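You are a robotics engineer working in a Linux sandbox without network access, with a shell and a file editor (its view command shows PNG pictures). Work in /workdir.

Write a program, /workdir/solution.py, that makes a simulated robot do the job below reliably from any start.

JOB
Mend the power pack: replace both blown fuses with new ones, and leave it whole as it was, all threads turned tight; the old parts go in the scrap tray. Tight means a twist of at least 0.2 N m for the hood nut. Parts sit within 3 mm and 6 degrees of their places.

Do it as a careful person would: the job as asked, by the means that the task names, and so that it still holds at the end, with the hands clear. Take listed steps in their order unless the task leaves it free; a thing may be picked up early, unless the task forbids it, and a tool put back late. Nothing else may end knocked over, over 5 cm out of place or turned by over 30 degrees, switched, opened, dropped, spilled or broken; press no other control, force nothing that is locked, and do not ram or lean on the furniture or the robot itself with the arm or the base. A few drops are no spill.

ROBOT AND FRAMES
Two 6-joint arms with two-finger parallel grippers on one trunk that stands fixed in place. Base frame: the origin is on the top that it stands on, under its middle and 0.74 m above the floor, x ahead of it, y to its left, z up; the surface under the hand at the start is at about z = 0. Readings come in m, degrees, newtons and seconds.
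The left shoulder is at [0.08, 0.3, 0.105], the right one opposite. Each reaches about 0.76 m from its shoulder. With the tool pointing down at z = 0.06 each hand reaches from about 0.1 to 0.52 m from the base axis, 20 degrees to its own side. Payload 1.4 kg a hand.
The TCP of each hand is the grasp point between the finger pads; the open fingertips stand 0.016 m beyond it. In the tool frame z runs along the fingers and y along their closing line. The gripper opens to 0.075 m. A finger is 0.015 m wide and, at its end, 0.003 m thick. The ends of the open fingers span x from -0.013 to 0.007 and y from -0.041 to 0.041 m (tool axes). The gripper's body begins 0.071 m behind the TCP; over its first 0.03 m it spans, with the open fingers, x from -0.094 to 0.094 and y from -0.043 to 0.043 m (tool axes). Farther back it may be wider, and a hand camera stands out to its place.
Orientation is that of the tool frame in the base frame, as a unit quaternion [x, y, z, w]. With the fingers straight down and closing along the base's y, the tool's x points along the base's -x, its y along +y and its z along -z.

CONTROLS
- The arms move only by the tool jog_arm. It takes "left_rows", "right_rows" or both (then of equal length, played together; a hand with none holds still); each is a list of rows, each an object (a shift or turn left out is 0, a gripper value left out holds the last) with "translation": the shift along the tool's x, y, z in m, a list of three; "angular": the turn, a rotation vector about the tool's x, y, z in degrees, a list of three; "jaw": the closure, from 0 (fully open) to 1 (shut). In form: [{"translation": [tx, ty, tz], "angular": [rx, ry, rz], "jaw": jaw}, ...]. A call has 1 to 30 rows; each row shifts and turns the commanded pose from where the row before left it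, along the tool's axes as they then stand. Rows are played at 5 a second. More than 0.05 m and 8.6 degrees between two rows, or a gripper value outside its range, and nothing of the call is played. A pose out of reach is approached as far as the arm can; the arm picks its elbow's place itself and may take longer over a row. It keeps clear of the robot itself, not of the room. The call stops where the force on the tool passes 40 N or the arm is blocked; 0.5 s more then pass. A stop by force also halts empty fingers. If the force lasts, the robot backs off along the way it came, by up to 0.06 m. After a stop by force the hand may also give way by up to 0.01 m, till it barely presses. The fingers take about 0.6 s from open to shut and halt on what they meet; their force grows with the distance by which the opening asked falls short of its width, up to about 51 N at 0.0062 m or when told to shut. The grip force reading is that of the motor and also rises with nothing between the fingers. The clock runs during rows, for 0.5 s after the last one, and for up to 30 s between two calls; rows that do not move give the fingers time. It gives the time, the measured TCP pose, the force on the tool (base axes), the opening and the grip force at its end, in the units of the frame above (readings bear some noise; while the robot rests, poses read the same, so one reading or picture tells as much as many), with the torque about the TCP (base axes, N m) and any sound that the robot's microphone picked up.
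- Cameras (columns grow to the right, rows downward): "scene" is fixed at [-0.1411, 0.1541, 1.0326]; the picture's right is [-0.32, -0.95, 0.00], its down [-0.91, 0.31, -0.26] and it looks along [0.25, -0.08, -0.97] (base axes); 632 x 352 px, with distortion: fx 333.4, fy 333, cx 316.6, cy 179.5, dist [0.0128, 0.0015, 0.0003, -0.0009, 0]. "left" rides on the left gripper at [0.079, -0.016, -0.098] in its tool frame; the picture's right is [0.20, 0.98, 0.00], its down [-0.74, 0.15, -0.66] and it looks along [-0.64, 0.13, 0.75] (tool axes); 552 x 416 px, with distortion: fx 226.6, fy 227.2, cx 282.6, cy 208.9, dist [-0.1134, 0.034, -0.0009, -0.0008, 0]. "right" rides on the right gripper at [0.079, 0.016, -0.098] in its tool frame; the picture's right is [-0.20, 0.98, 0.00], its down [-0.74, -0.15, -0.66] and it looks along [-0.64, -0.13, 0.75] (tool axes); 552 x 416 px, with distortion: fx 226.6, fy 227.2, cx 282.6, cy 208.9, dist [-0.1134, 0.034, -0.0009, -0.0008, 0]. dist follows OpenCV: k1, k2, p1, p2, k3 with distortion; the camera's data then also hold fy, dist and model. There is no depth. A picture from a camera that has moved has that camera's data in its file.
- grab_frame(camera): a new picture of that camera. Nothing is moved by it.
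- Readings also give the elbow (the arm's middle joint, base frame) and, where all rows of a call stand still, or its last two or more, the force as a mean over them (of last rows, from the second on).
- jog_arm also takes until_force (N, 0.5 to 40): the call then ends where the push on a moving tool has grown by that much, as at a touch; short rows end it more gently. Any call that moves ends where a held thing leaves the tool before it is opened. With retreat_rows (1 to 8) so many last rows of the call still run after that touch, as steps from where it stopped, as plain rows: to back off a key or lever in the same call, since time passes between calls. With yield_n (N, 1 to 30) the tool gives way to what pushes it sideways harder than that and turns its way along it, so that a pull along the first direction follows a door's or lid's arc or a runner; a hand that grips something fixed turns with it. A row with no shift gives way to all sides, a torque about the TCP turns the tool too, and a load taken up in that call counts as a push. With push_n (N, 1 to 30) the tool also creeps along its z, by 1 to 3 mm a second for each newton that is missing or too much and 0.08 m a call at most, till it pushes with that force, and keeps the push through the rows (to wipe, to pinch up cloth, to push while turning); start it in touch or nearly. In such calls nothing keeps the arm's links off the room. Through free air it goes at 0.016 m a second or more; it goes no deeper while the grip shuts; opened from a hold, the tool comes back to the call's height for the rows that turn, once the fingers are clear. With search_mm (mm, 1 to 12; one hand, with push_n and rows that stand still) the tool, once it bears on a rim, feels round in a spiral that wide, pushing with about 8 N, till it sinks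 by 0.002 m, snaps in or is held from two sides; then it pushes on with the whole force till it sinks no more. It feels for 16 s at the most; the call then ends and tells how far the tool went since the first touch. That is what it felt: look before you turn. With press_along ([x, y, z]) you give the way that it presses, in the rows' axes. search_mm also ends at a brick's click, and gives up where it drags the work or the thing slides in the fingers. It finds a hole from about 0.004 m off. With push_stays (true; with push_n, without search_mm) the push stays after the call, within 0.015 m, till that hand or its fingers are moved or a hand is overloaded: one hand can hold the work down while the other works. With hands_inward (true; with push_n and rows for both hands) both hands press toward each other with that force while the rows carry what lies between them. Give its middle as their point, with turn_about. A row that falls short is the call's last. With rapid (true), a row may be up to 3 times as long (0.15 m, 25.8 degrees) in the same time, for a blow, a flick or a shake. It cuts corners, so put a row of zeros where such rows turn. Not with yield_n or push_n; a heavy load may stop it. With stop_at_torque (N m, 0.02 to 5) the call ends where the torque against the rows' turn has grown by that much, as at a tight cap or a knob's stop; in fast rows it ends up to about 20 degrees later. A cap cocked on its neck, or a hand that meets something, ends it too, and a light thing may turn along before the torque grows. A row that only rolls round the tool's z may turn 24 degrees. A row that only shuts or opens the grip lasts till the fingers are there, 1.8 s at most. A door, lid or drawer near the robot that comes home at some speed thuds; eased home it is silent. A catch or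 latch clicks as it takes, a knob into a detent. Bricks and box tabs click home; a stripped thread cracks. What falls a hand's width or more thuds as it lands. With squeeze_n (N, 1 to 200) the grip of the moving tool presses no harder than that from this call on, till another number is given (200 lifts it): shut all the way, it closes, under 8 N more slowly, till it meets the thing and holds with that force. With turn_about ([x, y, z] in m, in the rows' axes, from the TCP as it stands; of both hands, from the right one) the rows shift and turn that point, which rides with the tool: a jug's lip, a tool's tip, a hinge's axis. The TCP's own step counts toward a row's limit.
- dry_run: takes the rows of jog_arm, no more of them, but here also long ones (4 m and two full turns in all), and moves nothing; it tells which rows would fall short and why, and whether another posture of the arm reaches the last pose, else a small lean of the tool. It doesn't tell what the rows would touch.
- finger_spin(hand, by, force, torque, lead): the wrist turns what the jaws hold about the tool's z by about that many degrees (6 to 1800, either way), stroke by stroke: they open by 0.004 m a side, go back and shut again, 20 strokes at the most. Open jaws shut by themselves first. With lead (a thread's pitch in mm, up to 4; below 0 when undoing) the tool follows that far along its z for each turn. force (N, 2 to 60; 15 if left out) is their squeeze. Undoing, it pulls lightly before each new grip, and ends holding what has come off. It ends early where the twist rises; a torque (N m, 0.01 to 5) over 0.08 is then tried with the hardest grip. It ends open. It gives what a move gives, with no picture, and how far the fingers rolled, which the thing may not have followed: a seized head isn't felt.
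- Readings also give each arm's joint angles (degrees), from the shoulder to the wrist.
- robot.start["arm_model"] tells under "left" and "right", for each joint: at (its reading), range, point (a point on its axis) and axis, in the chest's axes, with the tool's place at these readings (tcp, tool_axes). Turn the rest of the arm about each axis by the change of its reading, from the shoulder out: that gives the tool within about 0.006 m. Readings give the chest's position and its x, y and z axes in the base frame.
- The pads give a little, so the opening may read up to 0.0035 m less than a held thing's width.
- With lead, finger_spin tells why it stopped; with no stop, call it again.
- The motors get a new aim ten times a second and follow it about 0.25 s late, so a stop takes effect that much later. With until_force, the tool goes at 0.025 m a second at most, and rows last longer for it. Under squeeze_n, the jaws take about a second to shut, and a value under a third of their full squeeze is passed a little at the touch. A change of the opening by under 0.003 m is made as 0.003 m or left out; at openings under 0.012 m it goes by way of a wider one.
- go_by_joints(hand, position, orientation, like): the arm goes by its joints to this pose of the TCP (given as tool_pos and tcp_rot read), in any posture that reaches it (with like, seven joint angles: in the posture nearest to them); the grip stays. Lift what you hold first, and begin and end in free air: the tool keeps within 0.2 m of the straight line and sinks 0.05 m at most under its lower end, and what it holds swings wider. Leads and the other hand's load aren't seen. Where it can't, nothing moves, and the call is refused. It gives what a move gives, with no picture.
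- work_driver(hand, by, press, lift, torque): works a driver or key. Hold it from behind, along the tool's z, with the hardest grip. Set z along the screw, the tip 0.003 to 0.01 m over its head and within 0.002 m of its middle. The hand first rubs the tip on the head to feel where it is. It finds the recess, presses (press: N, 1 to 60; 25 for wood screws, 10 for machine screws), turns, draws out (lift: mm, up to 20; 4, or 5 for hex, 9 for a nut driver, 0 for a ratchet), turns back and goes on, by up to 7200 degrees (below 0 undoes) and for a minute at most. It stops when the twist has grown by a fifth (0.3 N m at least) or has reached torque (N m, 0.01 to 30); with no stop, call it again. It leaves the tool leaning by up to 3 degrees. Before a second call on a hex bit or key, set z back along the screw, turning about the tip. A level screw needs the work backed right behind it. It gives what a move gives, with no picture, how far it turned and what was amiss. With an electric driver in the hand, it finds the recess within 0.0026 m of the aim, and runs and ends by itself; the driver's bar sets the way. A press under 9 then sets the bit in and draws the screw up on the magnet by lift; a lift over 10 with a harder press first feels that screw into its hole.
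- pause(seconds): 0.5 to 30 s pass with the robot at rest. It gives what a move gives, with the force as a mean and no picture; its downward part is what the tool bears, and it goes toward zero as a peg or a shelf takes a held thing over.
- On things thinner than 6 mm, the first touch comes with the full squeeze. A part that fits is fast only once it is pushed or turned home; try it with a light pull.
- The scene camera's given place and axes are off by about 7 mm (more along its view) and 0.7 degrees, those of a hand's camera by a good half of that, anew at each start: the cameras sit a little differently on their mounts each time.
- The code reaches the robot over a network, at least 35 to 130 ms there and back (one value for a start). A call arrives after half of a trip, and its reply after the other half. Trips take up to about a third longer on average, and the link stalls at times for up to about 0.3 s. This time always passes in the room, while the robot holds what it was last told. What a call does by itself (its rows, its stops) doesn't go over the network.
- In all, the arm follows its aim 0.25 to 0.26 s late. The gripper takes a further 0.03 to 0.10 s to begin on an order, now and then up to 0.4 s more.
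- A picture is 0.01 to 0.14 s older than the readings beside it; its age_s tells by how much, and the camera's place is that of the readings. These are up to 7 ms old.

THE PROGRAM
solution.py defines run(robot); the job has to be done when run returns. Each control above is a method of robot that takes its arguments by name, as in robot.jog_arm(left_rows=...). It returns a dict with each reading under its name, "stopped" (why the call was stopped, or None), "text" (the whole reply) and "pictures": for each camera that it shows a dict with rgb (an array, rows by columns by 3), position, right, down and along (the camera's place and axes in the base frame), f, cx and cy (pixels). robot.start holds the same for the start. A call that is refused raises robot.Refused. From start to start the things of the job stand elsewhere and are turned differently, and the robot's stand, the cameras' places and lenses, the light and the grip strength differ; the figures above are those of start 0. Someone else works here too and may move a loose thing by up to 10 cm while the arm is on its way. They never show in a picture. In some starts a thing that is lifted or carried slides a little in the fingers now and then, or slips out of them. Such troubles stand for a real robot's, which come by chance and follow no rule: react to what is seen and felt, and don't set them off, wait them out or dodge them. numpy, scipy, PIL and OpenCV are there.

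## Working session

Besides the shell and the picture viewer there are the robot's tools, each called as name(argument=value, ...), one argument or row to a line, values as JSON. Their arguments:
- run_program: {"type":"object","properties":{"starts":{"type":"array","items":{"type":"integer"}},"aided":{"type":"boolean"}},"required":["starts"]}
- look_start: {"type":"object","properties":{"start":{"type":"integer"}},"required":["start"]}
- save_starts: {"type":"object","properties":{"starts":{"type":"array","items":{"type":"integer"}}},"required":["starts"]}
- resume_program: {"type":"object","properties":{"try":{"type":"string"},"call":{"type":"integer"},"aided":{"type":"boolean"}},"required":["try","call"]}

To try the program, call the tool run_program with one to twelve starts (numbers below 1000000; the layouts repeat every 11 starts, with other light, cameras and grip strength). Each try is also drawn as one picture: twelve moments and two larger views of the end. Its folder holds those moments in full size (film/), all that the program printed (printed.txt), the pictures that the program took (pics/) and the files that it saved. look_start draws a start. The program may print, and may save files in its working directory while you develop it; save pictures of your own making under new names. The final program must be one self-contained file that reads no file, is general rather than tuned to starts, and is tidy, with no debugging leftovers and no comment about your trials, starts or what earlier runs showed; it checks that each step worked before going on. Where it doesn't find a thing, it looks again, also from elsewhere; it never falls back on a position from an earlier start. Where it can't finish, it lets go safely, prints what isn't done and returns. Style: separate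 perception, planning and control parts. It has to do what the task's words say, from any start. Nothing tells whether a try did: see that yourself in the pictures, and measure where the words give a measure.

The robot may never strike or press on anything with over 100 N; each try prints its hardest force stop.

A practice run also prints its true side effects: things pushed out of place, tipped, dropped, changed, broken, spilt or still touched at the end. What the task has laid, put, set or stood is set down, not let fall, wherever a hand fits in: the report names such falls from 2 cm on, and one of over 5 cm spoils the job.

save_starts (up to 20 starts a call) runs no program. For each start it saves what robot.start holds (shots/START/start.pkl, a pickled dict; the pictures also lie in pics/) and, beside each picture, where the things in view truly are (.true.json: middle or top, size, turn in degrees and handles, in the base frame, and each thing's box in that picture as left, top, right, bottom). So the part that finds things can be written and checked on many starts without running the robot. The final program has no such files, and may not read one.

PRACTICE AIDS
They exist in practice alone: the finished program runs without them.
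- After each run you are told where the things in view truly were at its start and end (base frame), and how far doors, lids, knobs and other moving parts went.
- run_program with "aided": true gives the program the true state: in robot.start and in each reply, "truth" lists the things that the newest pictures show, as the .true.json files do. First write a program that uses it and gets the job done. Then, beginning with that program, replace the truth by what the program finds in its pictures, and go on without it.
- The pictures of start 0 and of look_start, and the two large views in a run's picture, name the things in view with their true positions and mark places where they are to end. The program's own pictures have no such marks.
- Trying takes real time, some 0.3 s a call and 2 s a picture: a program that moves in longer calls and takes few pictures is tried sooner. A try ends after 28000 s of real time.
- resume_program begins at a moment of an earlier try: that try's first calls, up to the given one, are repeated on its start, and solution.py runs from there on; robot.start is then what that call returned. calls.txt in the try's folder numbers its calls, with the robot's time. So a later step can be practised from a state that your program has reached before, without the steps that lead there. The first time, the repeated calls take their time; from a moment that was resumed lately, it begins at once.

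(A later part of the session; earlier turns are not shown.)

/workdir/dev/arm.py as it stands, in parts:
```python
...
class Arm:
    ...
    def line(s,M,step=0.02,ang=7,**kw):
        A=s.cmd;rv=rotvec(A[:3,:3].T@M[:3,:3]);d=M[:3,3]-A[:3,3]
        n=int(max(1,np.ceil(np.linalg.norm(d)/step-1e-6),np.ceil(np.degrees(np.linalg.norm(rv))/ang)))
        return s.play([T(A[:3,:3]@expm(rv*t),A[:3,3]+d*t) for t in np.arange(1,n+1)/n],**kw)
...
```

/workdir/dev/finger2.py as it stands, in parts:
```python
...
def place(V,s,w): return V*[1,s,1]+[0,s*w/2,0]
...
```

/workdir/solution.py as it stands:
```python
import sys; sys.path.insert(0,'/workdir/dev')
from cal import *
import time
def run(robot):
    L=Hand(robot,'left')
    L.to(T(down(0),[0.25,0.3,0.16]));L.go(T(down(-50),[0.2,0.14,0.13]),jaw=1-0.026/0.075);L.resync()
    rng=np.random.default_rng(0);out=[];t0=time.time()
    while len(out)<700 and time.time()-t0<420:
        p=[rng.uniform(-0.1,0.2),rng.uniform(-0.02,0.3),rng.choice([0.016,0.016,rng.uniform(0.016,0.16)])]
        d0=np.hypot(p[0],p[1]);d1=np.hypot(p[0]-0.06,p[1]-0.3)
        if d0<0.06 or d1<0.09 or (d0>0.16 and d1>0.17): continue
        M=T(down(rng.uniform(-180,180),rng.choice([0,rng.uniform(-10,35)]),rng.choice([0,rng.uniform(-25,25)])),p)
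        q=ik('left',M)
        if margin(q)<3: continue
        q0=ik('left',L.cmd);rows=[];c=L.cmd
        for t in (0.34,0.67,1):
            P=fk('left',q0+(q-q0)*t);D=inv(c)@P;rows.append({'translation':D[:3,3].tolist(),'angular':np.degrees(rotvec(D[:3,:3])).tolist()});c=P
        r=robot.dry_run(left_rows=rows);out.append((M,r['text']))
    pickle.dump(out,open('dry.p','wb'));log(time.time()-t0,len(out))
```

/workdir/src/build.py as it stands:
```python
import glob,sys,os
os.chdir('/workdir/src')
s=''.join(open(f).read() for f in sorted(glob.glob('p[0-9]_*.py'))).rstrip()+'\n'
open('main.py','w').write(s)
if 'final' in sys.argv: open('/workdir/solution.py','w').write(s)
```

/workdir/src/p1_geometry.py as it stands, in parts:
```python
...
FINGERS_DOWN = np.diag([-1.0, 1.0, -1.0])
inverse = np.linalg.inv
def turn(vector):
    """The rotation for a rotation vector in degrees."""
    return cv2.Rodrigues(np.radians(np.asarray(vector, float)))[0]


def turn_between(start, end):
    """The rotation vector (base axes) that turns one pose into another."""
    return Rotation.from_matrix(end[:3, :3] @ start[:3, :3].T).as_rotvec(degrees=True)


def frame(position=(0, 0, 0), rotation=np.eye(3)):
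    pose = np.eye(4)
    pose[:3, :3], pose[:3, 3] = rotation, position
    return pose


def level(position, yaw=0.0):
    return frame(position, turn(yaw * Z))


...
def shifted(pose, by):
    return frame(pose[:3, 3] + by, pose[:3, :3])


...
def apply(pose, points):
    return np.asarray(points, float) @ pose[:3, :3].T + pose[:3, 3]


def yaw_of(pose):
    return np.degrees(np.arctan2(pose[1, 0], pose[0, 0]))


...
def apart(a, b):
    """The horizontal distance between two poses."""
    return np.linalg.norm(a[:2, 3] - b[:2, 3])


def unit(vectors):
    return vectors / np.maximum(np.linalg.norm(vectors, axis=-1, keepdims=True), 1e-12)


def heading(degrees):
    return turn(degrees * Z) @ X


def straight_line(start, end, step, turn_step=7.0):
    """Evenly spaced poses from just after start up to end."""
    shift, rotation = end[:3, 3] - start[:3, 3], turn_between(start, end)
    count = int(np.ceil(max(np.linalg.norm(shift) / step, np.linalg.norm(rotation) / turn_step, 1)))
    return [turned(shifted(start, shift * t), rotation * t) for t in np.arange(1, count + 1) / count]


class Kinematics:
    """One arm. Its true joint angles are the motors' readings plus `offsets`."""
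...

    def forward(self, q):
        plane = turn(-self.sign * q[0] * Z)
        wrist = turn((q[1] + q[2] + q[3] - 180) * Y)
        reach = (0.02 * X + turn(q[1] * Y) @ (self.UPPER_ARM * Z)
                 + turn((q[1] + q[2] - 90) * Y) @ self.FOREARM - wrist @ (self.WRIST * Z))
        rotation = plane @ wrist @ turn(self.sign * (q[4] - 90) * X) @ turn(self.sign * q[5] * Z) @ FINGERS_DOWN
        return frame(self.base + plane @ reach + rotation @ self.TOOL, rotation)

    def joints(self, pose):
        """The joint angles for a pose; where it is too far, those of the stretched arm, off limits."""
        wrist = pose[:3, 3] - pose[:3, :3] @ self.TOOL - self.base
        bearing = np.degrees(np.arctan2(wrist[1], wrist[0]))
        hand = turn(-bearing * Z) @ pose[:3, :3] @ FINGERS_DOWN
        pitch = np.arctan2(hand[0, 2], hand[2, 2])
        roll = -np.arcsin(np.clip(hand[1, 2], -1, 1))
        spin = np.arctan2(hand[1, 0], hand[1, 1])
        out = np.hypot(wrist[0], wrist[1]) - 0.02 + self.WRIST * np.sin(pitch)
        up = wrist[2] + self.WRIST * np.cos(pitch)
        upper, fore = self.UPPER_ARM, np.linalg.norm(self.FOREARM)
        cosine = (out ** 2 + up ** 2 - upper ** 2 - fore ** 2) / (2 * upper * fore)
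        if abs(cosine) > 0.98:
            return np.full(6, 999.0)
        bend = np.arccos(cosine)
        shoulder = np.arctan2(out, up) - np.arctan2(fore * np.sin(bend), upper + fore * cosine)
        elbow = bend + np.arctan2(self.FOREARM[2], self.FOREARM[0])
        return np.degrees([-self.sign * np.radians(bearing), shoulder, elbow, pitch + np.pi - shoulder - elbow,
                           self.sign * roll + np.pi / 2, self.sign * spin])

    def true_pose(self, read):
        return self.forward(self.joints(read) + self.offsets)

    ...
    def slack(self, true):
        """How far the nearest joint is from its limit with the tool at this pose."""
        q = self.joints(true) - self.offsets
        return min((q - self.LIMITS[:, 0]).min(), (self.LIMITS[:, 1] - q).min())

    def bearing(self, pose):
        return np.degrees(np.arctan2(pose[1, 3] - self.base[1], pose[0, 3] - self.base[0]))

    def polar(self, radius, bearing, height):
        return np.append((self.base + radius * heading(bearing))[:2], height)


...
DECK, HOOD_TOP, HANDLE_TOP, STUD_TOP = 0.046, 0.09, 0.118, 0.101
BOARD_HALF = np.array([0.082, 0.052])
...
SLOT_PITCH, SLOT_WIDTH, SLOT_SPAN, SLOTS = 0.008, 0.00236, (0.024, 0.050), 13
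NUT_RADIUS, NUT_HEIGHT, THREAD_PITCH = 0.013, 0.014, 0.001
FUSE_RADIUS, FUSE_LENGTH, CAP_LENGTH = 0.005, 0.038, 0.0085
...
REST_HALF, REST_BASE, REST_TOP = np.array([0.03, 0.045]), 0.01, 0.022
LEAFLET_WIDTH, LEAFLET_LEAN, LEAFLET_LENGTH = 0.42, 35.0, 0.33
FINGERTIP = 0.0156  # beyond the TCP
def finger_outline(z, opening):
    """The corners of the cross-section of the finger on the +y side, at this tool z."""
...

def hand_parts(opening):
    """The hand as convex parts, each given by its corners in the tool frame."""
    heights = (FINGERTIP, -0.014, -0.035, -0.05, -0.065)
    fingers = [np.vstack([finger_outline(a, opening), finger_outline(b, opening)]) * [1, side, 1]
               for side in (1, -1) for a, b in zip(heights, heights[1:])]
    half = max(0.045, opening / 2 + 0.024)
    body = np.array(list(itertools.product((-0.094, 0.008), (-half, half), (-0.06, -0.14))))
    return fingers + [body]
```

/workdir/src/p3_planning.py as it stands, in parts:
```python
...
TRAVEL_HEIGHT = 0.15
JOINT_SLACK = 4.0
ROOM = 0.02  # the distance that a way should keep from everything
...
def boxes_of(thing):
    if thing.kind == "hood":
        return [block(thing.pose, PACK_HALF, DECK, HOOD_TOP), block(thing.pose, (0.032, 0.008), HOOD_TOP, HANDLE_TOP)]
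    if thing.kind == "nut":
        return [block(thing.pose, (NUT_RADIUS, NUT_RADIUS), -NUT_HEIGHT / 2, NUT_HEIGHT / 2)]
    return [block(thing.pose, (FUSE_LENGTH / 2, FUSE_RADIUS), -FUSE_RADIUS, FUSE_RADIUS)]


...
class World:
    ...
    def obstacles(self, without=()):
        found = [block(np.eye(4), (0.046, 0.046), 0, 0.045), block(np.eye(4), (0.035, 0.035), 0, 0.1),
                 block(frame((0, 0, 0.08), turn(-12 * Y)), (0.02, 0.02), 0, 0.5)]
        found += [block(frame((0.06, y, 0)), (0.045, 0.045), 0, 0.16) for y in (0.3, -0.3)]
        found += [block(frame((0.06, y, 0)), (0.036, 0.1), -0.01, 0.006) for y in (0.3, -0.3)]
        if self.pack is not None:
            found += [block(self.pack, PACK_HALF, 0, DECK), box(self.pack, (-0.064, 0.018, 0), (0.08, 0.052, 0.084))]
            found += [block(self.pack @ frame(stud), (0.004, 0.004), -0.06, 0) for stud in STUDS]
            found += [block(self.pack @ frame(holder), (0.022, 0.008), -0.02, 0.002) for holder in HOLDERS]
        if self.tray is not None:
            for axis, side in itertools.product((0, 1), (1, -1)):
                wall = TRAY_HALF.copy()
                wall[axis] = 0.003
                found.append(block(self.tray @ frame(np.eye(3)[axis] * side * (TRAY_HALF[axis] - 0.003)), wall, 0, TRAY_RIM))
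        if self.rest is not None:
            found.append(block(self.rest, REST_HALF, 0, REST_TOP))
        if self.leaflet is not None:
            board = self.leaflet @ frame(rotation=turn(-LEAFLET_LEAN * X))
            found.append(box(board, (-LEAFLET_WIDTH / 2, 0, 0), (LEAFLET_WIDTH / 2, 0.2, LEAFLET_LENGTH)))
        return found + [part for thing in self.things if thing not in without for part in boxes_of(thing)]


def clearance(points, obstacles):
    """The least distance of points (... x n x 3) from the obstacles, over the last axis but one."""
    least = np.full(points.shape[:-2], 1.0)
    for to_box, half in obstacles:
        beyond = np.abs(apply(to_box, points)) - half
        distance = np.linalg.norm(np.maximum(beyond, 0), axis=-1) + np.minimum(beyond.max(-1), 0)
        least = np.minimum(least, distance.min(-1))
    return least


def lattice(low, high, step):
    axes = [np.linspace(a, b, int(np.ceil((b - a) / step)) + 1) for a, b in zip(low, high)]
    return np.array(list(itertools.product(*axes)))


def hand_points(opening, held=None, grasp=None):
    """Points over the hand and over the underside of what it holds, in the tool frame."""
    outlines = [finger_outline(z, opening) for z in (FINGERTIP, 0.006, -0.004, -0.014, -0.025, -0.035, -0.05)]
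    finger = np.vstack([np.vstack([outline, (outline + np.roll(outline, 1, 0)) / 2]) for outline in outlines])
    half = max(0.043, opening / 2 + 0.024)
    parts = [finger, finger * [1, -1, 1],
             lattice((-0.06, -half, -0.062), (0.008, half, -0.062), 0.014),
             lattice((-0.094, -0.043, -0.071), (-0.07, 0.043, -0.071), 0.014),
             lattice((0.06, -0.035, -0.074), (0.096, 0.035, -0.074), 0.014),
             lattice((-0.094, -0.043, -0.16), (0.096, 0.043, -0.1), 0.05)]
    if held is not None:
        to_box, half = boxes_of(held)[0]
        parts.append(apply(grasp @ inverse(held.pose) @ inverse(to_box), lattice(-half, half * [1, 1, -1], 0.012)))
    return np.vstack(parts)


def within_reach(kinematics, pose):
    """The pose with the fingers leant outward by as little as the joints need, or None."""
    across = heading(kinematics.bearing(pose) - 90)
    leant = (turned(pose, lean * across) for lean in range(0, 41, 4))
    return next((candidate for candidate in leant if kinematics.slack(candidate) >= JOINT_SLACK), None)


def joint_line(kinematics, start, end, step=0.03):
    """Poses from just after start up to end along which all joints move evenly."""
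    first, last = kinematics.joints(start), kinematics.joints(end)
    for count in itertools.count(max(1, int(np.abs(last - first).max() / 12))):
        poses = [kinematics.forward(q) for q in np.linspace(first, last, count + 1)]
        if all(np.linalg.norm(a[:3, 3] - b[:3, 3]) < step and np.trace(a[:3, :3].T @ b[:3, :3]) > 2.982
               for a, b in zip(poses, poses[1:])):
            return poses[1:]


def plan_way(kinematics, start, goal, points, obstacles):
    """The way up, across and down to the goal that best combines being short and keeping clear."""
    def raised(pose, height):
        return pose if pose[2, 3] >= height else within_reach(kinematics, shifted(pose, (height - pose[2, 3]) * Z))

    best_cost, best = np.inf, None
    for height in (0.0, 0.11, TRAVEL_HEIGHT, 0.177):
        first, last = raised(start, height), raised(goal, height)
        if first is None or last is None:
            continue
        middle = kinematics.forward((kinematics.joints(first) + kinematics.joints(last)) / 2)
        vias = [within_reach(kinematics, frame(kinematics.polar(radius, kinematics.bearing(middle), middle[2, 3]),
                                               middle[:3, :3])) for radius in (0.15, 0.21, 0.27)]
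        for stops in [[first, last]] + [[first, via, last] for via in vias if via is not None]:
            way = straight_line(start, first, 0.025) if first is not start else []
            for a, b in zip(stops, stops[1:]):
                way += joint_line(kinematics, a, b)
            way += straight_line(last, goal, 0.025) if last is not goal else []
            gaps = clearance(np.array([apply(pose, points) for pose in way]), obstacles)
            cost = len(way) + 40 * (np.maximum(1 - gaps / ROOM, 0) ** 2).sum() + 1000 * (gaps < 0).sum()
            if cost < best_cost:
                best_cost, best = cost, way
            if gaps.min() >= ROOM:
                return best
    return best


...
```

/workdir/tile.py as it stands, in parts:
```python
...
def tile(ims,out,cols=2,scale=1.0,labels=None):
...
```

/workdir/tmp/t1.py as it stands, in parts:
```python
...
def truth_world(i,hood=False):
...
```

```bash
cd /workdir/src; python3 - <<'E'
s=open('p1_geometry.py').read()
a=s.index('    def forward(self, q):');b=s.index('    def joints(self, pose):')
s=s[:a]+'''    def skeleton(self, q):
        """The shoulder, the elbow, the wrist's frame (x pointing outward) and the tool's pose."""
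        plane = turn(-self.sign * q[0] * Z)
        shoulder = self.base + plane @ (0.02 * X)
        elbow = shoulder + plane @ turn(q[1] * Y) @ (self.UPPER_ARM * Z)
        pitched = plane @ turn((q[1] + q[2] + q[3] - 180) * Y)
        wrist = elbow + plane @ turn((q[1] + q[2] - 90) * Y) @ self.FOREARM - pitched @ (self.WRIST * Z)
        rotation = pitched @ turn(self.sign * (q[4] - 90) * X) @ turn(self.sign * q[5] * Z) @ FINGERS_DOWN
        return shoulder, elbow, frame(wrist, pitched), frame(wrist + rotation @ self.TOOL, rotation)

    def forward(self, q):
        return self.skeleton(q)[3]

'''+s[b:]
s=s.replace('0.42, 35.0, 0.33','0.42, 33.0, 0.32')
a=s.index('def hand_parts')
s=s[:a]+'''def hand_parts(opening):
    """The hand as convex parts, each given by its corners in the tool frame."""
    heights = (FINGERTIP, -0.014, -0.035, -0.05, -0.065)
    fingers = [np.vstack([finger_outline(a, opening), finger_outline(b, opening)]) * [1, side, 1]
               for side in (1, -1) for a, b in zip(heights, heights[1:])]
    half = max(0.045, opening / 2 + 0.024)
    return fingers + [np.array(list(itertools.product((-0.094, 0.008), (-half, half), (-0.053, -0.14))))]


'''
open('p1_geometry.py','w').write(s)
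E
cat > p2_perception.py <<'E'
# ======================================================================================
# Perception: from pictures to poses
# ======================================================================================

def stated_camera_pose(picture):
    axes = np.stack([picture["right"], picture["down"], picture["along"]], 1)
    return frame(picture["position"], Rotation.from_matrix(axes).as_matrix())


class View:
    """A picture and the pose of its camera. `blocked` marks where the robot's own hand is in it."""

    def __init__(self, picture, pose):
        self.rgb = picture["rgb"].astype(np.float32)
        self.pose = pose
        self.lens = np.array([[picture["f"], 0, picture["cx"]], [0, picture["fy"], picture["cy"]], [0, 0, 1]])
        self.distortion = np.asarray(picture["dist"], float)
        self.blocked = np.zeros(self.rgb.shape[:2], np.uint8)

    @property
    def eye(self):
        return self.pose[:3, 3]

    def block(self, parts):
        for corners in parts:
            between = (corners[:, None] + corners[None]).reshape(-1, 3) / 2
            cv2.fillConvexPoly(self.blocked, cv2.convexHull(np.clip(self.project(between), -2e3, 2e3).astype(np.int32)), 1)
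        self.blocked = cv2.dilate(self.blocked, np.ones((3, 3), np.uint8))

    def project(self, points):
        seen = (points - self.eye) @ self.pose[:3, :3]
        x, y = (np.clip(seen[..., i] / np.maximum(seen[..., 2], 1e-4), -4, 4) for i in (0, 1))
        k1, k2, p1, p2, k3 = self.distortion
        r2 = x * x + y * y
        gain = 1 + r2 * (k1 + r2 * (k2 + r2 * k3))
        bent = np.stack([x * gain + 2 * p1 * x * y + p2 * (r2 + 2 * x * x),
                         y * gain + p1 * (r2 + 2 * y * y) + 2 * p2 * x * y], -1)
        return bent * np.diag(self.lens)[:2] + self.lens[:2, 2]

    def at_height(self, point, height):
        """Where the line of sight through a point is at this height."""
        return self.eye + (point - self.eye) * (height - self.eye[2]) / (point[2] - self.eye[2])

    def sees(self, pixels):
        return sample(self.blocked, pixels, outside=1) == 0

    def smooth(self, sigma=0.5):
        return cv2.GaussianBlur(self.rgb, (0, 0), sigma)


def sample(image, pixels, outside=np.nan):
    return map_coordinates(image, [pixels[..., 1], pixels[..., 0]], order=1, cval=outside, output=float)


class Plan:
    """A level grid of cells over a rectangle, on which views are laid out as seen from above."""

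    def __init__(self, low, high, height, step):
        self.step = step
        xs, ys = (np.arange(a, b + step / 2, step) for a, b in zip(low[:2], high[:2]))
        self.points = np.stack([*np.meshgrid(xs, ys), np.full((len(ys), len(xs)), height)], -1)

    @classmethod
    def around(cls, point, radius, step):
        return cls(point - radius, point + radius, point[2], step)

    def lay_out(self, view):
        """The view's colour at each cell, and whether the cell is seen at all."""
        pixels = view.project(self.points).astype(np.float32)
        rgb = cv2.remap(view.rgb, pixels, None, cv2.INTER_LINEAR, borderMode=cv2.BORDER_REPLICATE)
        hidden = cv2.remap(view.blocked, pixels, None, cv2.INTER_NEAREST, borderValue=1)
        return rgb, hidden == 0

    def match(self, evidence, inside, around, radius, yaws, scales=(1.0,)):
        """The best place for a shape: where evidence is highest inside it and lowest around it.

        `inside` and `around` tell for points (x, y) of the shape's frame whether they count.
        Returns the score, the pose and the scale."""
        span = np.arange(-int(radius / self.step), int(radius / self.step) + 1) * self.step
        across, along = np.meshgrid(span, span)
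        best = (-np.inf, None, 1.0)
        for yaw, scale in itertools.product(yaws, scales):
            cos, sin, _ = heading(yaw) / scale
            x, y = across * cos + along * sin, along * cos - across * sin
            inner = inside(x, y)
            outer = around(x, y) & ~inner
            kernel = inner / inner.sum() - outer / outer.sum()
            scores = cv2.filter2D(evidence.astype(np.float32), -1, kernel.astype(np.float32), borderType=cv2.BORDER_CONSTANT)
            cell = np.unravel_index(scores.argmax(), scores.shape)
            if scores[cell] > best[0]:
                best = (scores[cell], level(self.points[cell], yaw), scale)
        return best


def rectangle(half_x, half_y):
    return lambda x, y: (np.abs(x) < half_x) & (np.abs(y) < half_y)


# ---- fitting a model's edges to a picture --------------------------------------------

def edge(start, end, count, darker):
    """Samples of a straight edge: each a point, the edge's direction and the way to its darker side."""
    start, end = np.asarray(start, float), np.asarray(end, float)
    return np.array([[start + (end - start) * (i + 0.5) / count, unit(end - start), darker] for i in range(count)])


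def project_edges(view, edges, pose):
    """The edge samples in the picture, with normals that point to the darker side."""
    pixels = view.project(apply(pose, edges[:, 0]))
    along, darker = (view.project(apply(pose, edges[:, 0] + 1e-4 * edges[:, i])) - pixels for i in (1, 2))
    normals = unit(along)[:, ::-1] * [-1, 1]
    return pixels, normals * np.sign((darker * normals).sum(1))[:, None]


def trace(image, pixels, normals, reach):
    """Where the image falls most steeply along each normal, and by how much a pixel."""
    offsets = np.arange(-reach - 1, reach + 1.01, 0.25)
    values = sample(image, pixels[:, None] + offsets[None, :, None] * normals[:, None])
    falls, offsets = np.nan_to_num(values[:, :-4] - values[:, 4:]), offsets[2:-2]
    rows, peak = np.arange(len(pixels)), falls[:, 1:-1].argmax(1) + 1
    height = falls[rows, peak]
    near = np.clip(peak[:, None] + np.arange(-4, 5), 0, len(offsets) - 1)
    weights = np.maximum(falls[rows[:, None], near] - 0.4 * height[:, None], 0)
    shift = (weights * offsets[near]).sum(1) / np.maximum(weights.sum(1), 1e-9)
    is_peak = (height >= falls[rows, peak - 1]) & (height >= falls[rows, peak + 1])
    return pixels + normals * shift[:, None], height * is_peak


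def fit_edges(view, image, edges, guess, freedom, reaches, contrast, pivot=None, keep=None):
    """The pose near the guess at which the model's edges lie on the image's.

    `freedom` is how far the guess may be off along and about the axes of the view's world. Returns
    the pose and a flag for each edge sample that was found within half a pixel of its place."""
    centre = frame(guess[:3, 3] if pivot is None else pivot)
    freedom = np.asarray(freedom, float)

    def posed(change):
        return centre @ frame(*(lambda c: (c[:3], turn(c[3:])))(change * freedom)) @ inverse(centre) @ guess

    change = np.zeros(6)
    for reach in reaches:
        pixels, normals = project_edges(view, edges, posed(change))
        found, strength = trace(image, pixels, normals, reach)
        used = (strength > contrast) & view.sees(found)
        if keep is not None:
            used &= keep(found, normals)

        def misses(trial):
            return ((view.project(apply(posed(trial), edges[:, 0])) - found) * normals).sum(1)

        change = least_squares(lambda trial: np.append(misses(trial)[used], 0.3 * trial), change,
                               loss="cauchy", f_scale=0.15 * reach + 0.1, max_nfev=20).x
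    return posed(change), used & (np.abs(misses(change)) < 0.5)


# ---- the hand's own camera -----------------------------------------------------------

def finger_edges(opening, camera_y):
    """The fingers' outline as the hand's camera sees it."""
    lines = [((5.8, 0.5, 15.6), (6.4, 1.8, 15.6), 2, -Z), ((6.5, 3.3, 12.7), (6.4, 6.8, -6.8), 8, -Y),
             ((6.6, 10.8, -19.4), (6.4, 22.5, -47.1), 14, -Y), ((-9.6, -0.2, 10), (-48.7, 2.3, -32.5), 14, Y)]
    edges = []
    for side in (1, -1):
        mirror, jaw = np.array([1, side, 1]), side * opening / 2 * Y
        inner_face_shows = side * camera_y - opening / 2 < -0.012
        edges += [edge(mirror * start / 1e3 + jaw, mirror * end / 1e3 + jaw, count, mirror * darker)
                  for start, end, count, darker in lines[:4 if inner_face_shows else 3]]
    return np.concatenate(edges)


def calibrate_mount(picture, opening, stated):
    """The camera's pose in the tool frame, from where the fingers are in its picture."""
    view = View(picture, stated)
    image = view.smooth(0.6).max(2)
    edges = finger_edges(opening, stated[1, 3])
    _, normals = project_edges(view, edges, np.eye(4))
    shifts = lattice((-0.009, -0.009, -0.018), (0.009, 0.009, 0.018), (0.001, 0.001, 0.002)) @ stated[:3, :3].T
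    pixels = view.project(edges[None, :, 0] + shifts[:, None])
    outside, inside = (np.log(sample(image, pixels + side * 2.5 * normals, 0) + 40) for side in (-1, 1))
    guess = frame(shifts[np.clip(outside - inside, -0.3, 0.3).mean(1).argmax()])
    fingers, _ = fit_edges(view, image, edges, guess, [0.003] * 3 + [0.15] * 3, (4, 2, 2), 4, pivot=view.eye)
    return inverse(fingers) @ stated


# ---- the pack ------------------------------------------------------------------------

def slot_edges():
    near, far = SLOT_SPAN
    edges = []
    for x, side in itertools.product((np.arange(SLOTS) - SLOTS // 2) * SLOT_PITCH, (1, -1)):
        for flank in (1, -1):
            at = x + flank * SLOT_WIDTH / 2
            edges.append(edge((at, side * (near + 0.002), HOOD_TOP), (at, side * (far - 0.002), HOOD_TOP), 5, -flank * X))
        for y, inward in ((side * near, side * Y), (side * far, -side * Y)):
            edges.append(edge((x - 0.001, y, HOOD_TOP), (x + 0.001, y, HOOD_TOP), 1, inward))
    return np.concatenate(edges)


def on_slots(x, y):
    in_row = (np.abs(x) < SLOTS * SLOT_PITCH / 2) & (np.abs(np.abs(y) - np.mean(SLOT_SPAN)) < np.ptp(SLOT_SPAN) / 2)
    return in_row & (np.abs((x + SLOT_PITCH / 2) % SLOT_PITCH - SLOT_PITCH / 2) < 0.0015)


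def find_hood(view, guess, radius=0.03, turns=8):
    """The hood's pose by its two rows of slots, within this far and this many degrees of the guess."""
    plan = Plan.around(apply(guess, HOOD_TOP * Z), radius + 0.075, 0.0007)
    rgb, seen = plan.lay_out(view)
    blue = rgb[..., 2]
    filled = cv2.morphologyEx(blue, cv2.MORPH_CLOSE, cv2.getStructuringElement(cv2.MORPH_ELLIPSE, (9, 9)))
    grooves = np.clip((filled - blue) / (filled + 10), 0, 0.3) * seen
    yaws = yaw_of(guess) + np.arange(-turns, turns + 0.1, 2)
    _, top, scale = plan.match(grooves, on_slots, rectangle(0.06, 0.056), 0.09, yaws, np.arange(0.88, 1.13, 0.02))
    top[:3, 3] = view.eye + (top[:3, 3] - view.eye) / scale
    image, edges = np.log(view.smooth()[..., 2] + 10), slot_edges()
    pose, found = fit_edges(view, image, edges, top @ frame(-HOOD_TOP * Z), [0.02] * 3 + [5] * 3,
                            (3, 3, 3, 2, 2, 1.5, 1.5), 0.08, pivot=top[:3, 3])
    visible = view.sees(view.project(apply(pose, edges[:, 0])))
    return pose if found.sum() > max(70, 0.55 * visible.sum()) else None


def greenness(rgb):
    return (rgb[..., 1] - np.maximum(rgb[..., 0], rgb[..., 2])) / (rgb[..., 1] + 10)


def find_board(view, guess):
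    """The open pack's pose by the edge between its green board and its pale rim."""
    a, b = BOARD_HALF
    edges = np.concatenate([edge((-a + 0.003, side * b, DECK), (a - 0.003, side * b, DECK), 50, -side * Y) for side in (1, -1)]
                           + [edge((side * a, 0.003 - b, DECK), (side * a, b - 0.003, DECK), 34, -side * X) for side in (1, -1)])
    rgb = view.smooth()
    green = greenness(rgb)
    pose, found = fit_edges(view, rgb.mean(2), edges, guess, [0.003] * 3 + [0.6] * 3, (7, 5, 3, 2, 2), 12, pivot=view.eye,
                            keep=lambda pixels, normals: sample(green, pixels + 3.5 * normals, 0) > 0.12)
    return pose if found[:100].sum() >= 20 and found[100:].sum() >= 12 else None


def calibrate_joints(sightings, pack):
    """Sets the arms' joint offsets so that all sightings agree on one level pack; returns its pose.

    A sighting is an arm's kinematics, its tool's pose as read and the tool's true pose in the pack's frame."""
    arms = list(dict.fromkeys(kinematics for kinematics, _, _ in sightings))
    usual = np.tile([1.0, 1.0, 1.0, 2.0, 2.0, 2.0], len(arms))

    def misses(unknowns):
        placed = level((*unknowns[:2], 0), unknowns[2])
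        for kinematics, offsets in zip(arms, unknowns[3:].reshape(-1, 6)):
            kinematics.offsets = offsets
        errors = [unknowns[3:] / usual]
        for kinematics, read, on_pack in sightings:
            believed, seen = kinematics.true_pose(read), placed @ on_pack
            errors += [(believed[:3, 3] - seen[:3, 3]) / 0.001, turn_between(seen, believed) / 0.35]
        return np.concatenate(errors)

    start = np.concatenate([pack[:2, 3], [yaw_of(pack)], np.zeros(len(usual))])
    best = least_squares(misses, start, x_scale=[0.01, 0.01, 1, *usual], loss="soft_l1").x
    misses(best)
    return level((*best[:2], 0), best[2])


E
python3 - <<'E'
s=open('/workdir/src/p3_planning.py').read()
a=s.index('        found = [block(np.eye(4), (0.046');b=s.index('        if self.pack is not None:')
s=s[:a]+'''        found = [block(frame((0.06, y, 0)), (0.04, 0.104), -0.01, 0.008) for y in (0.3, -0.3)]  # the arms' foot plates
'''+s[b:]
a=s.index('def clearance');b=s.index('def within_reach')
s=s[:a]+'''def hand_points(opening, held=None, grasp=None):
    """Points over the hand and over the underside of what it holds, in the tool frame."""
    outlines = [finger_outline(z, opening) for z in (FINGERTIP, 0.006, -0.004, -0.014, -0.025, -0.035, -0.05)]
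    finger = np.vstack([np.vstack([outline, (outline + np.roll(outline, 1, 0)) / 2]) for outline in outlines])
    half = opening / 2 + 0.02
    parts = [finger, finger * [1, -1, 1],
             lattice((-0.094, -half, -0.055), (0.007, half, -0.055), 0.013),  # the fingers' slides
             lattice((-0.094, -0.043, -0.071), (0.007, 0.043, -0.071), 0.015),  # the body
             lattice((0.07, -0.03, -0.122), (0.097, 0.03, -0.095), 0.03),  # the camera
             lattice((-0.07, -0.025, -0.22), (-0.018, 0.025, -0.1), 0.052)]  # the wrist
    if held is not None:
        to_box, half = boxes_of(held)[0]
        parts.append(apply(grasp @ inverse(held.pose) @ inverse(to_box), lattice(-half, half * [1, 1, -1], 0.012)))
    return np.vstack(parts)


TRUNK = [((0, 0, -0.05), (0, 0, 0.01), 0.05), ((0, 0, 0), (0, 0, 0.075), 0.035), ((0, 0, 0.09), (-0.14, 0, 0.5), 0.018),
         ((0.06, 0.3, 0), (0.06, 0.3, 0.1), 0.04), ((0.06, -0.3, 0), (0.06, -0.3, 0.1), 0.04)]  # rods: ends and radius
WRIST_MOTOR = lattice((0.04, -0.025, -0.025), (0.1, 0.025, 0.025), 0.06)
OWN_MARGIN = 0.006


def room_at(kinematics, poses, points, obstacles):
    """For each tool pose, the least distance of the hand from the obstacles and from the robot itself."""
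    shoulders, elbows, wrists, _ = zip(*(kinematics.skeleton(kinematics.joints(pose)) for pose in poses))
    cloud = np.array([np.vstack([apply(pose, points), apply(wrist, WRIST_MOTOR)]) for pose, wrist in zip(poses, wrists)])
    distances = []
    for to_box, half in obstacles:
        beyond = np.abs(apply(to_box, cloud)) - half
        distances.append(np.linalg.norm(np.maximum(beyond, 0), axis=-1) + np.minimum(beyond.max(-1), 0))
    for start, end, radius in TRUNK + [(np.array(shoulders)[:, None], np.array(elbows)[:, None], 0.035)]:
        offsets, rod = cloud - start, np.subtract(end, start)
        share = np.clip((offsets * rod).sum(-1) / (rod * rod).sum(-1), 0, 1)
        distances.append(np.linalg.norm(offsets - share[..., None] * rod, axis=-1) - radius - OWN_MARGIN)
    return np.min(distances, axis=(0, 2))


'''+s[b:]
a=s.index('def plan_way')
s=s[:a]+'''def plan_ways(kinematics, start, goal, points, obstacles):
    """Ways up, across and down to the goal: first those that keep well clear, then the closer ones."""
    def raised(pose, height):
        return pose if pose[2, 3] >= height else within_reach(kinematics, shifted(pose, (height - pose[2, 3]) * Z))

    close_ways = []
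    lowest = min(start[2, 3], goal[2, 3])
    for height in [lowest] + [h for h in (0.11, TRAVEL_HEIGHT, 0.177) if h > lowest + 0.005]:
        first, last = raised(start, height), raised(goal, height)
        if first is None or last is None:
            continue
        middle = kinematics.forward((kinematics.joints(first) + kinematics.joints(last)) / 2)
        vias = [within_reach(kinematics, frame(kinematics.polar(radius, kinematics.bearing(middle), middle[2, 3]),
                                               middle[:3, :3])) for radius in (0.16, 0.22, 0.28)]
        for stops in [[first, last]] + [[first, via, last] for via in vias if via is not None]:
            way = straight_line(start, first, 0.025) if first is not start else []
            for a, b in zip(stops, stops[1:]):
                way += joint_line(kinematics, a, b)
            way += straight_line(last, goal, 0.025) if last is not goal else []
            room = room_at(kinematics, [start] + way, points, obstacles)
            if room.min() >= min(ROOM, room[0], room[-1]):
                yield way
            elif room.min() > min(0.0, room[0], room[-1]):
                close_ways.append((len(way) + 40 * (np.maximum(1 - room / ROOM, 0) ** 2).sum(), way))
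    yield from (way for _, way in sorted(close_ways, key=lambda entry: entry[0]))


def backed_off(kinematics, tool, distance):
    """The pose this far back along the fingers."""
    return within_reach(kinematics, tool @ frame(-distance * Z))


def room_to_work(kinematics, tool, points, obstacles):
    """The room that the hand has at a pose and on the last of its way there; -1 if it is out of reach."""
    approach = [tool] + [backed_off(kinematics, tool, distance) for distance in (0.025, 0.05)]
    if kinematics.slack(tool) < JOINT_SLACK + 2 or any(pose is None for pose in approach):
        return -1.0
    return room_at(kinematics, approach, points, obstacles).min()


@dataclass(frozen=True)
class Grasp:
    """How the hand stands to a thing: turned about the vertical, rolled about the thing's x, leant about the jaws' line."""
    yaw: float
    lean: float = 0.0
    roll: float = 0.0

    def tool(self, thing):
        """The tool's pose for this grasp of the thing where it is."""
        rotation = (turn((yaw_of(thing.pose) + self.yaw) * Z) @ turn(self.roll * X) @ turn(-self.lean * Y) @ FINGERS_DOWN)
        between_pads = np.array([-0.002 + 0.007 * np.sin(np.radians(self.lean)), 0, GRIP_DEPTH[thing.kind]])
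        return frame(thing.pose[:3, 3] - rotation @ between_pads, rotation)

    def is_square(self, kind):
        """Whether the thing can be mounted straight from this grasp."""
        return kind == "hood" or self.lean == 0 and (kind == "nut" or self.yaw % 180 == 0 and abs(self.roll) <= 10)


GRIP_DEPTH = {"hood": HANDLE_TOP - 0.005, "nut": FINGERTIP - NUT_HEIGHT / 2,  # the thing's origin along the tool's z
              "new fuse": FINGERTIP - FUSE_RADIUS, "blown fuse": FINGERTIP - FUSE_RADIUS}
OPENING = {"hood": 0.04, "nut": 0.044, "new fuse": 0.026, "blown fuse": 0.026}


def grasp_choices(kind):
    leans = (0, 10, -10, 20, -20, 30, 40)
    if kind == "hood":
        return [Grasp(yaw, lean) for yaw in (0, 180) for lean in leans[:4]]
    if kind == "nut":
        return [Grasp(yaw, lean) for yaw in range(0, 360, 20) for lean in leans]
    return [Grasp(flip + askew, lean, roll) for flip in (0, 180) for askew in (0, 18, -18)
            for lean in leans for roll in (0, 10, -10, 20, -20)]


def plan_grasps(world, thing, arms):
    """The possible (kinematics, grasp) pairs for a loose thing, the best first."""
    obstacles, points = world.obstacles(without=[thing]), hand_points(OPENING[thing.kind])
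    ranked = []
    for kinematics, grasp in itertools.product(arms, grasp_choices(thing.kind)):
        tool = grasp.tool(thing)
        room = room_to_work(kinematics, tool, points, obstacles)
        if room > 0:
            q = kinematics.joints(tool)
            askew = 0 if thing.kind == "nut" else abs((grasp.yaw + 90) % 180 - 90)
            cost = (60 * max(0.0, 1 - room / 0.014) + 20 * (not grasp.is_square(thing.kind))
                    + 0.3 * abs(grasp.lean) + 0.7 * abs(grasp.roll) + 0.6 * askew + 0.05 * abs(q[5])
                    + 2 * max(0.0, q[2] - 146) + 80 * max(0.0, apart(tool, frame(kinematics.base)) - 0.28))
            ranked.append((cost, room, kinematics, grasp))
    return sorted(ranked, key=lambda entry: entry[0])


'''
open('/workdir/src/p3_planning.py','w').write(s)
s=open('/workdir/src/p1_geometry.py').read()
s=s.replace('''def straight_line(''','''def lattice(low, high, step):
    """Points that fill a box, at most a step apart."""
    counts = np.ceil(np.subtract(high, low) / step - 1e-6).astype(int) + 1
    return np.array(list(itertools.product(*(np.linspace(*axis) for axis in zip(low, high, counts)))))


def straight_line(''')
open('/workdir/src/p1_geometry.py','w').write(s)
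E
python3 build.py; cat > /workdir/tmp/t3.py <<'E'
from t1 import *
K={s:Kinematics(s) for s in ('left','right')}
for i in range(11):
    w=truth_world(i)
    for f in list(w.things):
        t=time.time();r=plan_grasps(w,f,K.values())
        print(i,f.pose[:3,3],len(r),'%.1fs'%(time.time()-t),[(round(c),round(ro*1e3),k.sign,g.yaw,g.lean,g.roll) for c,ro,k,g in r[:4]])
E
cd ../tmp; python3 t3.py
```

```text
0 [0.    0.119 0.005] 32 0.6s [(81, 2, 1, 0, 20, 0), (83, 3, 1, 0, 20, 10), (88, 3, 1, 0, 30, 10), (89, 3, 1, 0, 20, 20)]
0 [ 0.125 -0.19   0.005] 65 0.6s [(41, 8, -1, 180, 0, -10), (50, 7, -1, 180, 0, 0), (64, 9, -1, 180, -10, -20), (65, 8, -1, 180, -10, -10)]
1 [0.013 0.094 0.015] 0 0.8s []
1 [0.114 0.076 0.005] 70 0.6s [(14, 13, -1, 180, 0, 0), (34, 10, -1, 180, 0, 10), (38, 9, -1, 180, 0, -10), (44, 11, -1, 180, -10, 0)]
2 [0.126 0.053 0.005] 65 0.7s [(56, 3, 1, 0, 0, -10), (57, 3, 1, 180, 0, 10), (63, 3, -1, 0, 0, -10), (64, 3, -1, 180, 0, 10)]
2 [ 0.265 -0.063  0.005] 132 0.6s [(3, 27, -1, 180, 0, 0), (10, 20, -1, 180, 0, -10), (10, 33, -1, 180, 0, 10), (17, 27, 1, 180, 0, 0)]
3 [ 0.245 -0.027  0.005] 115 0.6s [(4, 17, -1, 180, 0, 0), (11, 28, -1, 180, 0, 10), (20, 28, 1, 180, 0, 10), (27, 23, -1, 180, -10, 0)]
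3 [-0.022  0.178  0.005] 93 0.6s [(26, 18, 1, 0, -20, 0), (33, 19, 1, 0, -20, 10), (34, 18, 1, 0, -20, -10), (38, 17, 1, -18, -20, 0)]
4 [0.218 0.065 0.005] 126 0.6s [(37, 6, 1, 180, 0, 0), (42, 7, 1, 180, 0, 10), (46, 6, -1, 180, 0, 0), (50, 7, -1, 180, 0, 10)]
4 [ 0.039 -0.117  0.005] 115 0.6s [(14, 16, 1, 0, 0, 0), (21, 20, 1, 0, 0, 10), (22, 10, -1, 0, 0, 0), (27, 20, -1, 0, -10, 0)]
5 [0.105 0.092 0.005] 129 0.7s [(55, 2, 1, 180, 0, 0), (55, 3, 1, 180, 0, 10), (56, 4, 1, 0, 0, -10), (61, 1, 1, 0, 0, 0)]
5 [-0.012  0.201  0.005] 83 0.6s [(9, 16, 1, 180, 0, 10), (22, 10, 1, 180, 0, 0), (35, 15, 1, 180, 10, 10), (37, 15, 1, 180, 0, 20)]
6 [0.    0.2   0.005] 87 0.6s [(52, 4, 1, 180, 0, 10), (60, 2, 1, 180, 0, 0), (74, 2, 1, 0, 0, -10), (79, 1, 1, 180, -10, 0)]
6 [0.1   0.066 0.005] 93 0.6s [(17, 14, -1, 0, 0, 10), (34, 8, -1, 0, 0, 0), (39, 13, -1, 0, -10, 0), (46, 11, 1, 180, 30, 0)]
7 [ 0.255 -0.035  0.005] 54 0.6s [(22, 12, -1, 0, 0, -10), (29, 12, 1, 0, 0, -10), (36, 7, -1, 0, 0, 0), (42, 16, -1, 18, 0, -10)]
7 [0.092 0.106 0.005] 53 0.6s [(42, 10, 1, 180, 10, 0), (50, 3, 1, 180, 0, 0), (56, 9, 1, 198, 10, 0), (60, 10, 1, 198, 10, 10)]
8 [ 0.249 -0.067  0.005] 106 0.6s [(6, 27, -1, 180, 0, 0), (12, 27, 1, 180, 0, 0), (13, 19, -1, 180, 0, 10), (13, 22, -1, 180, 0, -10)]
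8 [-0.037  0.131  0.005] 93 0.6s [(29, 33, 1, 0, 20, 0), (33, 16, 1, 0, 10, 10), (35, 27, 1, 180, -10, -10), (36, 33, 1, 0, 20, 10)]
9 [-0.024  0.161  0.005] 84 0.6s [(25, 14, 1, 180, 10, 0), (26, 10, 1, 180, 0, 10), (36, 16, 1, 198, 10, 0), (38, 13, 1, 180, 10, 10)]
9 [-0.045  0.121  0.005] 91 0.6s [(43, 10, 1, 180, -10, 0), (47, 11, 1, 180, -10, -10), (48, 13, 1, 180, -10, -20), (50, 10, 1, 180, -20, 0)]
10 [0.09  0.081 0.005] 153 0.7s [(5, 16, 1, 0, 0, 0), (10, 15, 1, 180, 0, -10), (12, 17, -1, 0, 0, 0), (13, 29, 1, 0, 0, 10)]
10 [-0.034  0.08   0.005] 120 0.7s [(9, 14, 1, 0, 0, 10), (20, 15, -1, 180, 0, -10), (21, 14, -1, 0, 0, 10), (32, 15, 1, 0, -10, 10)]
```

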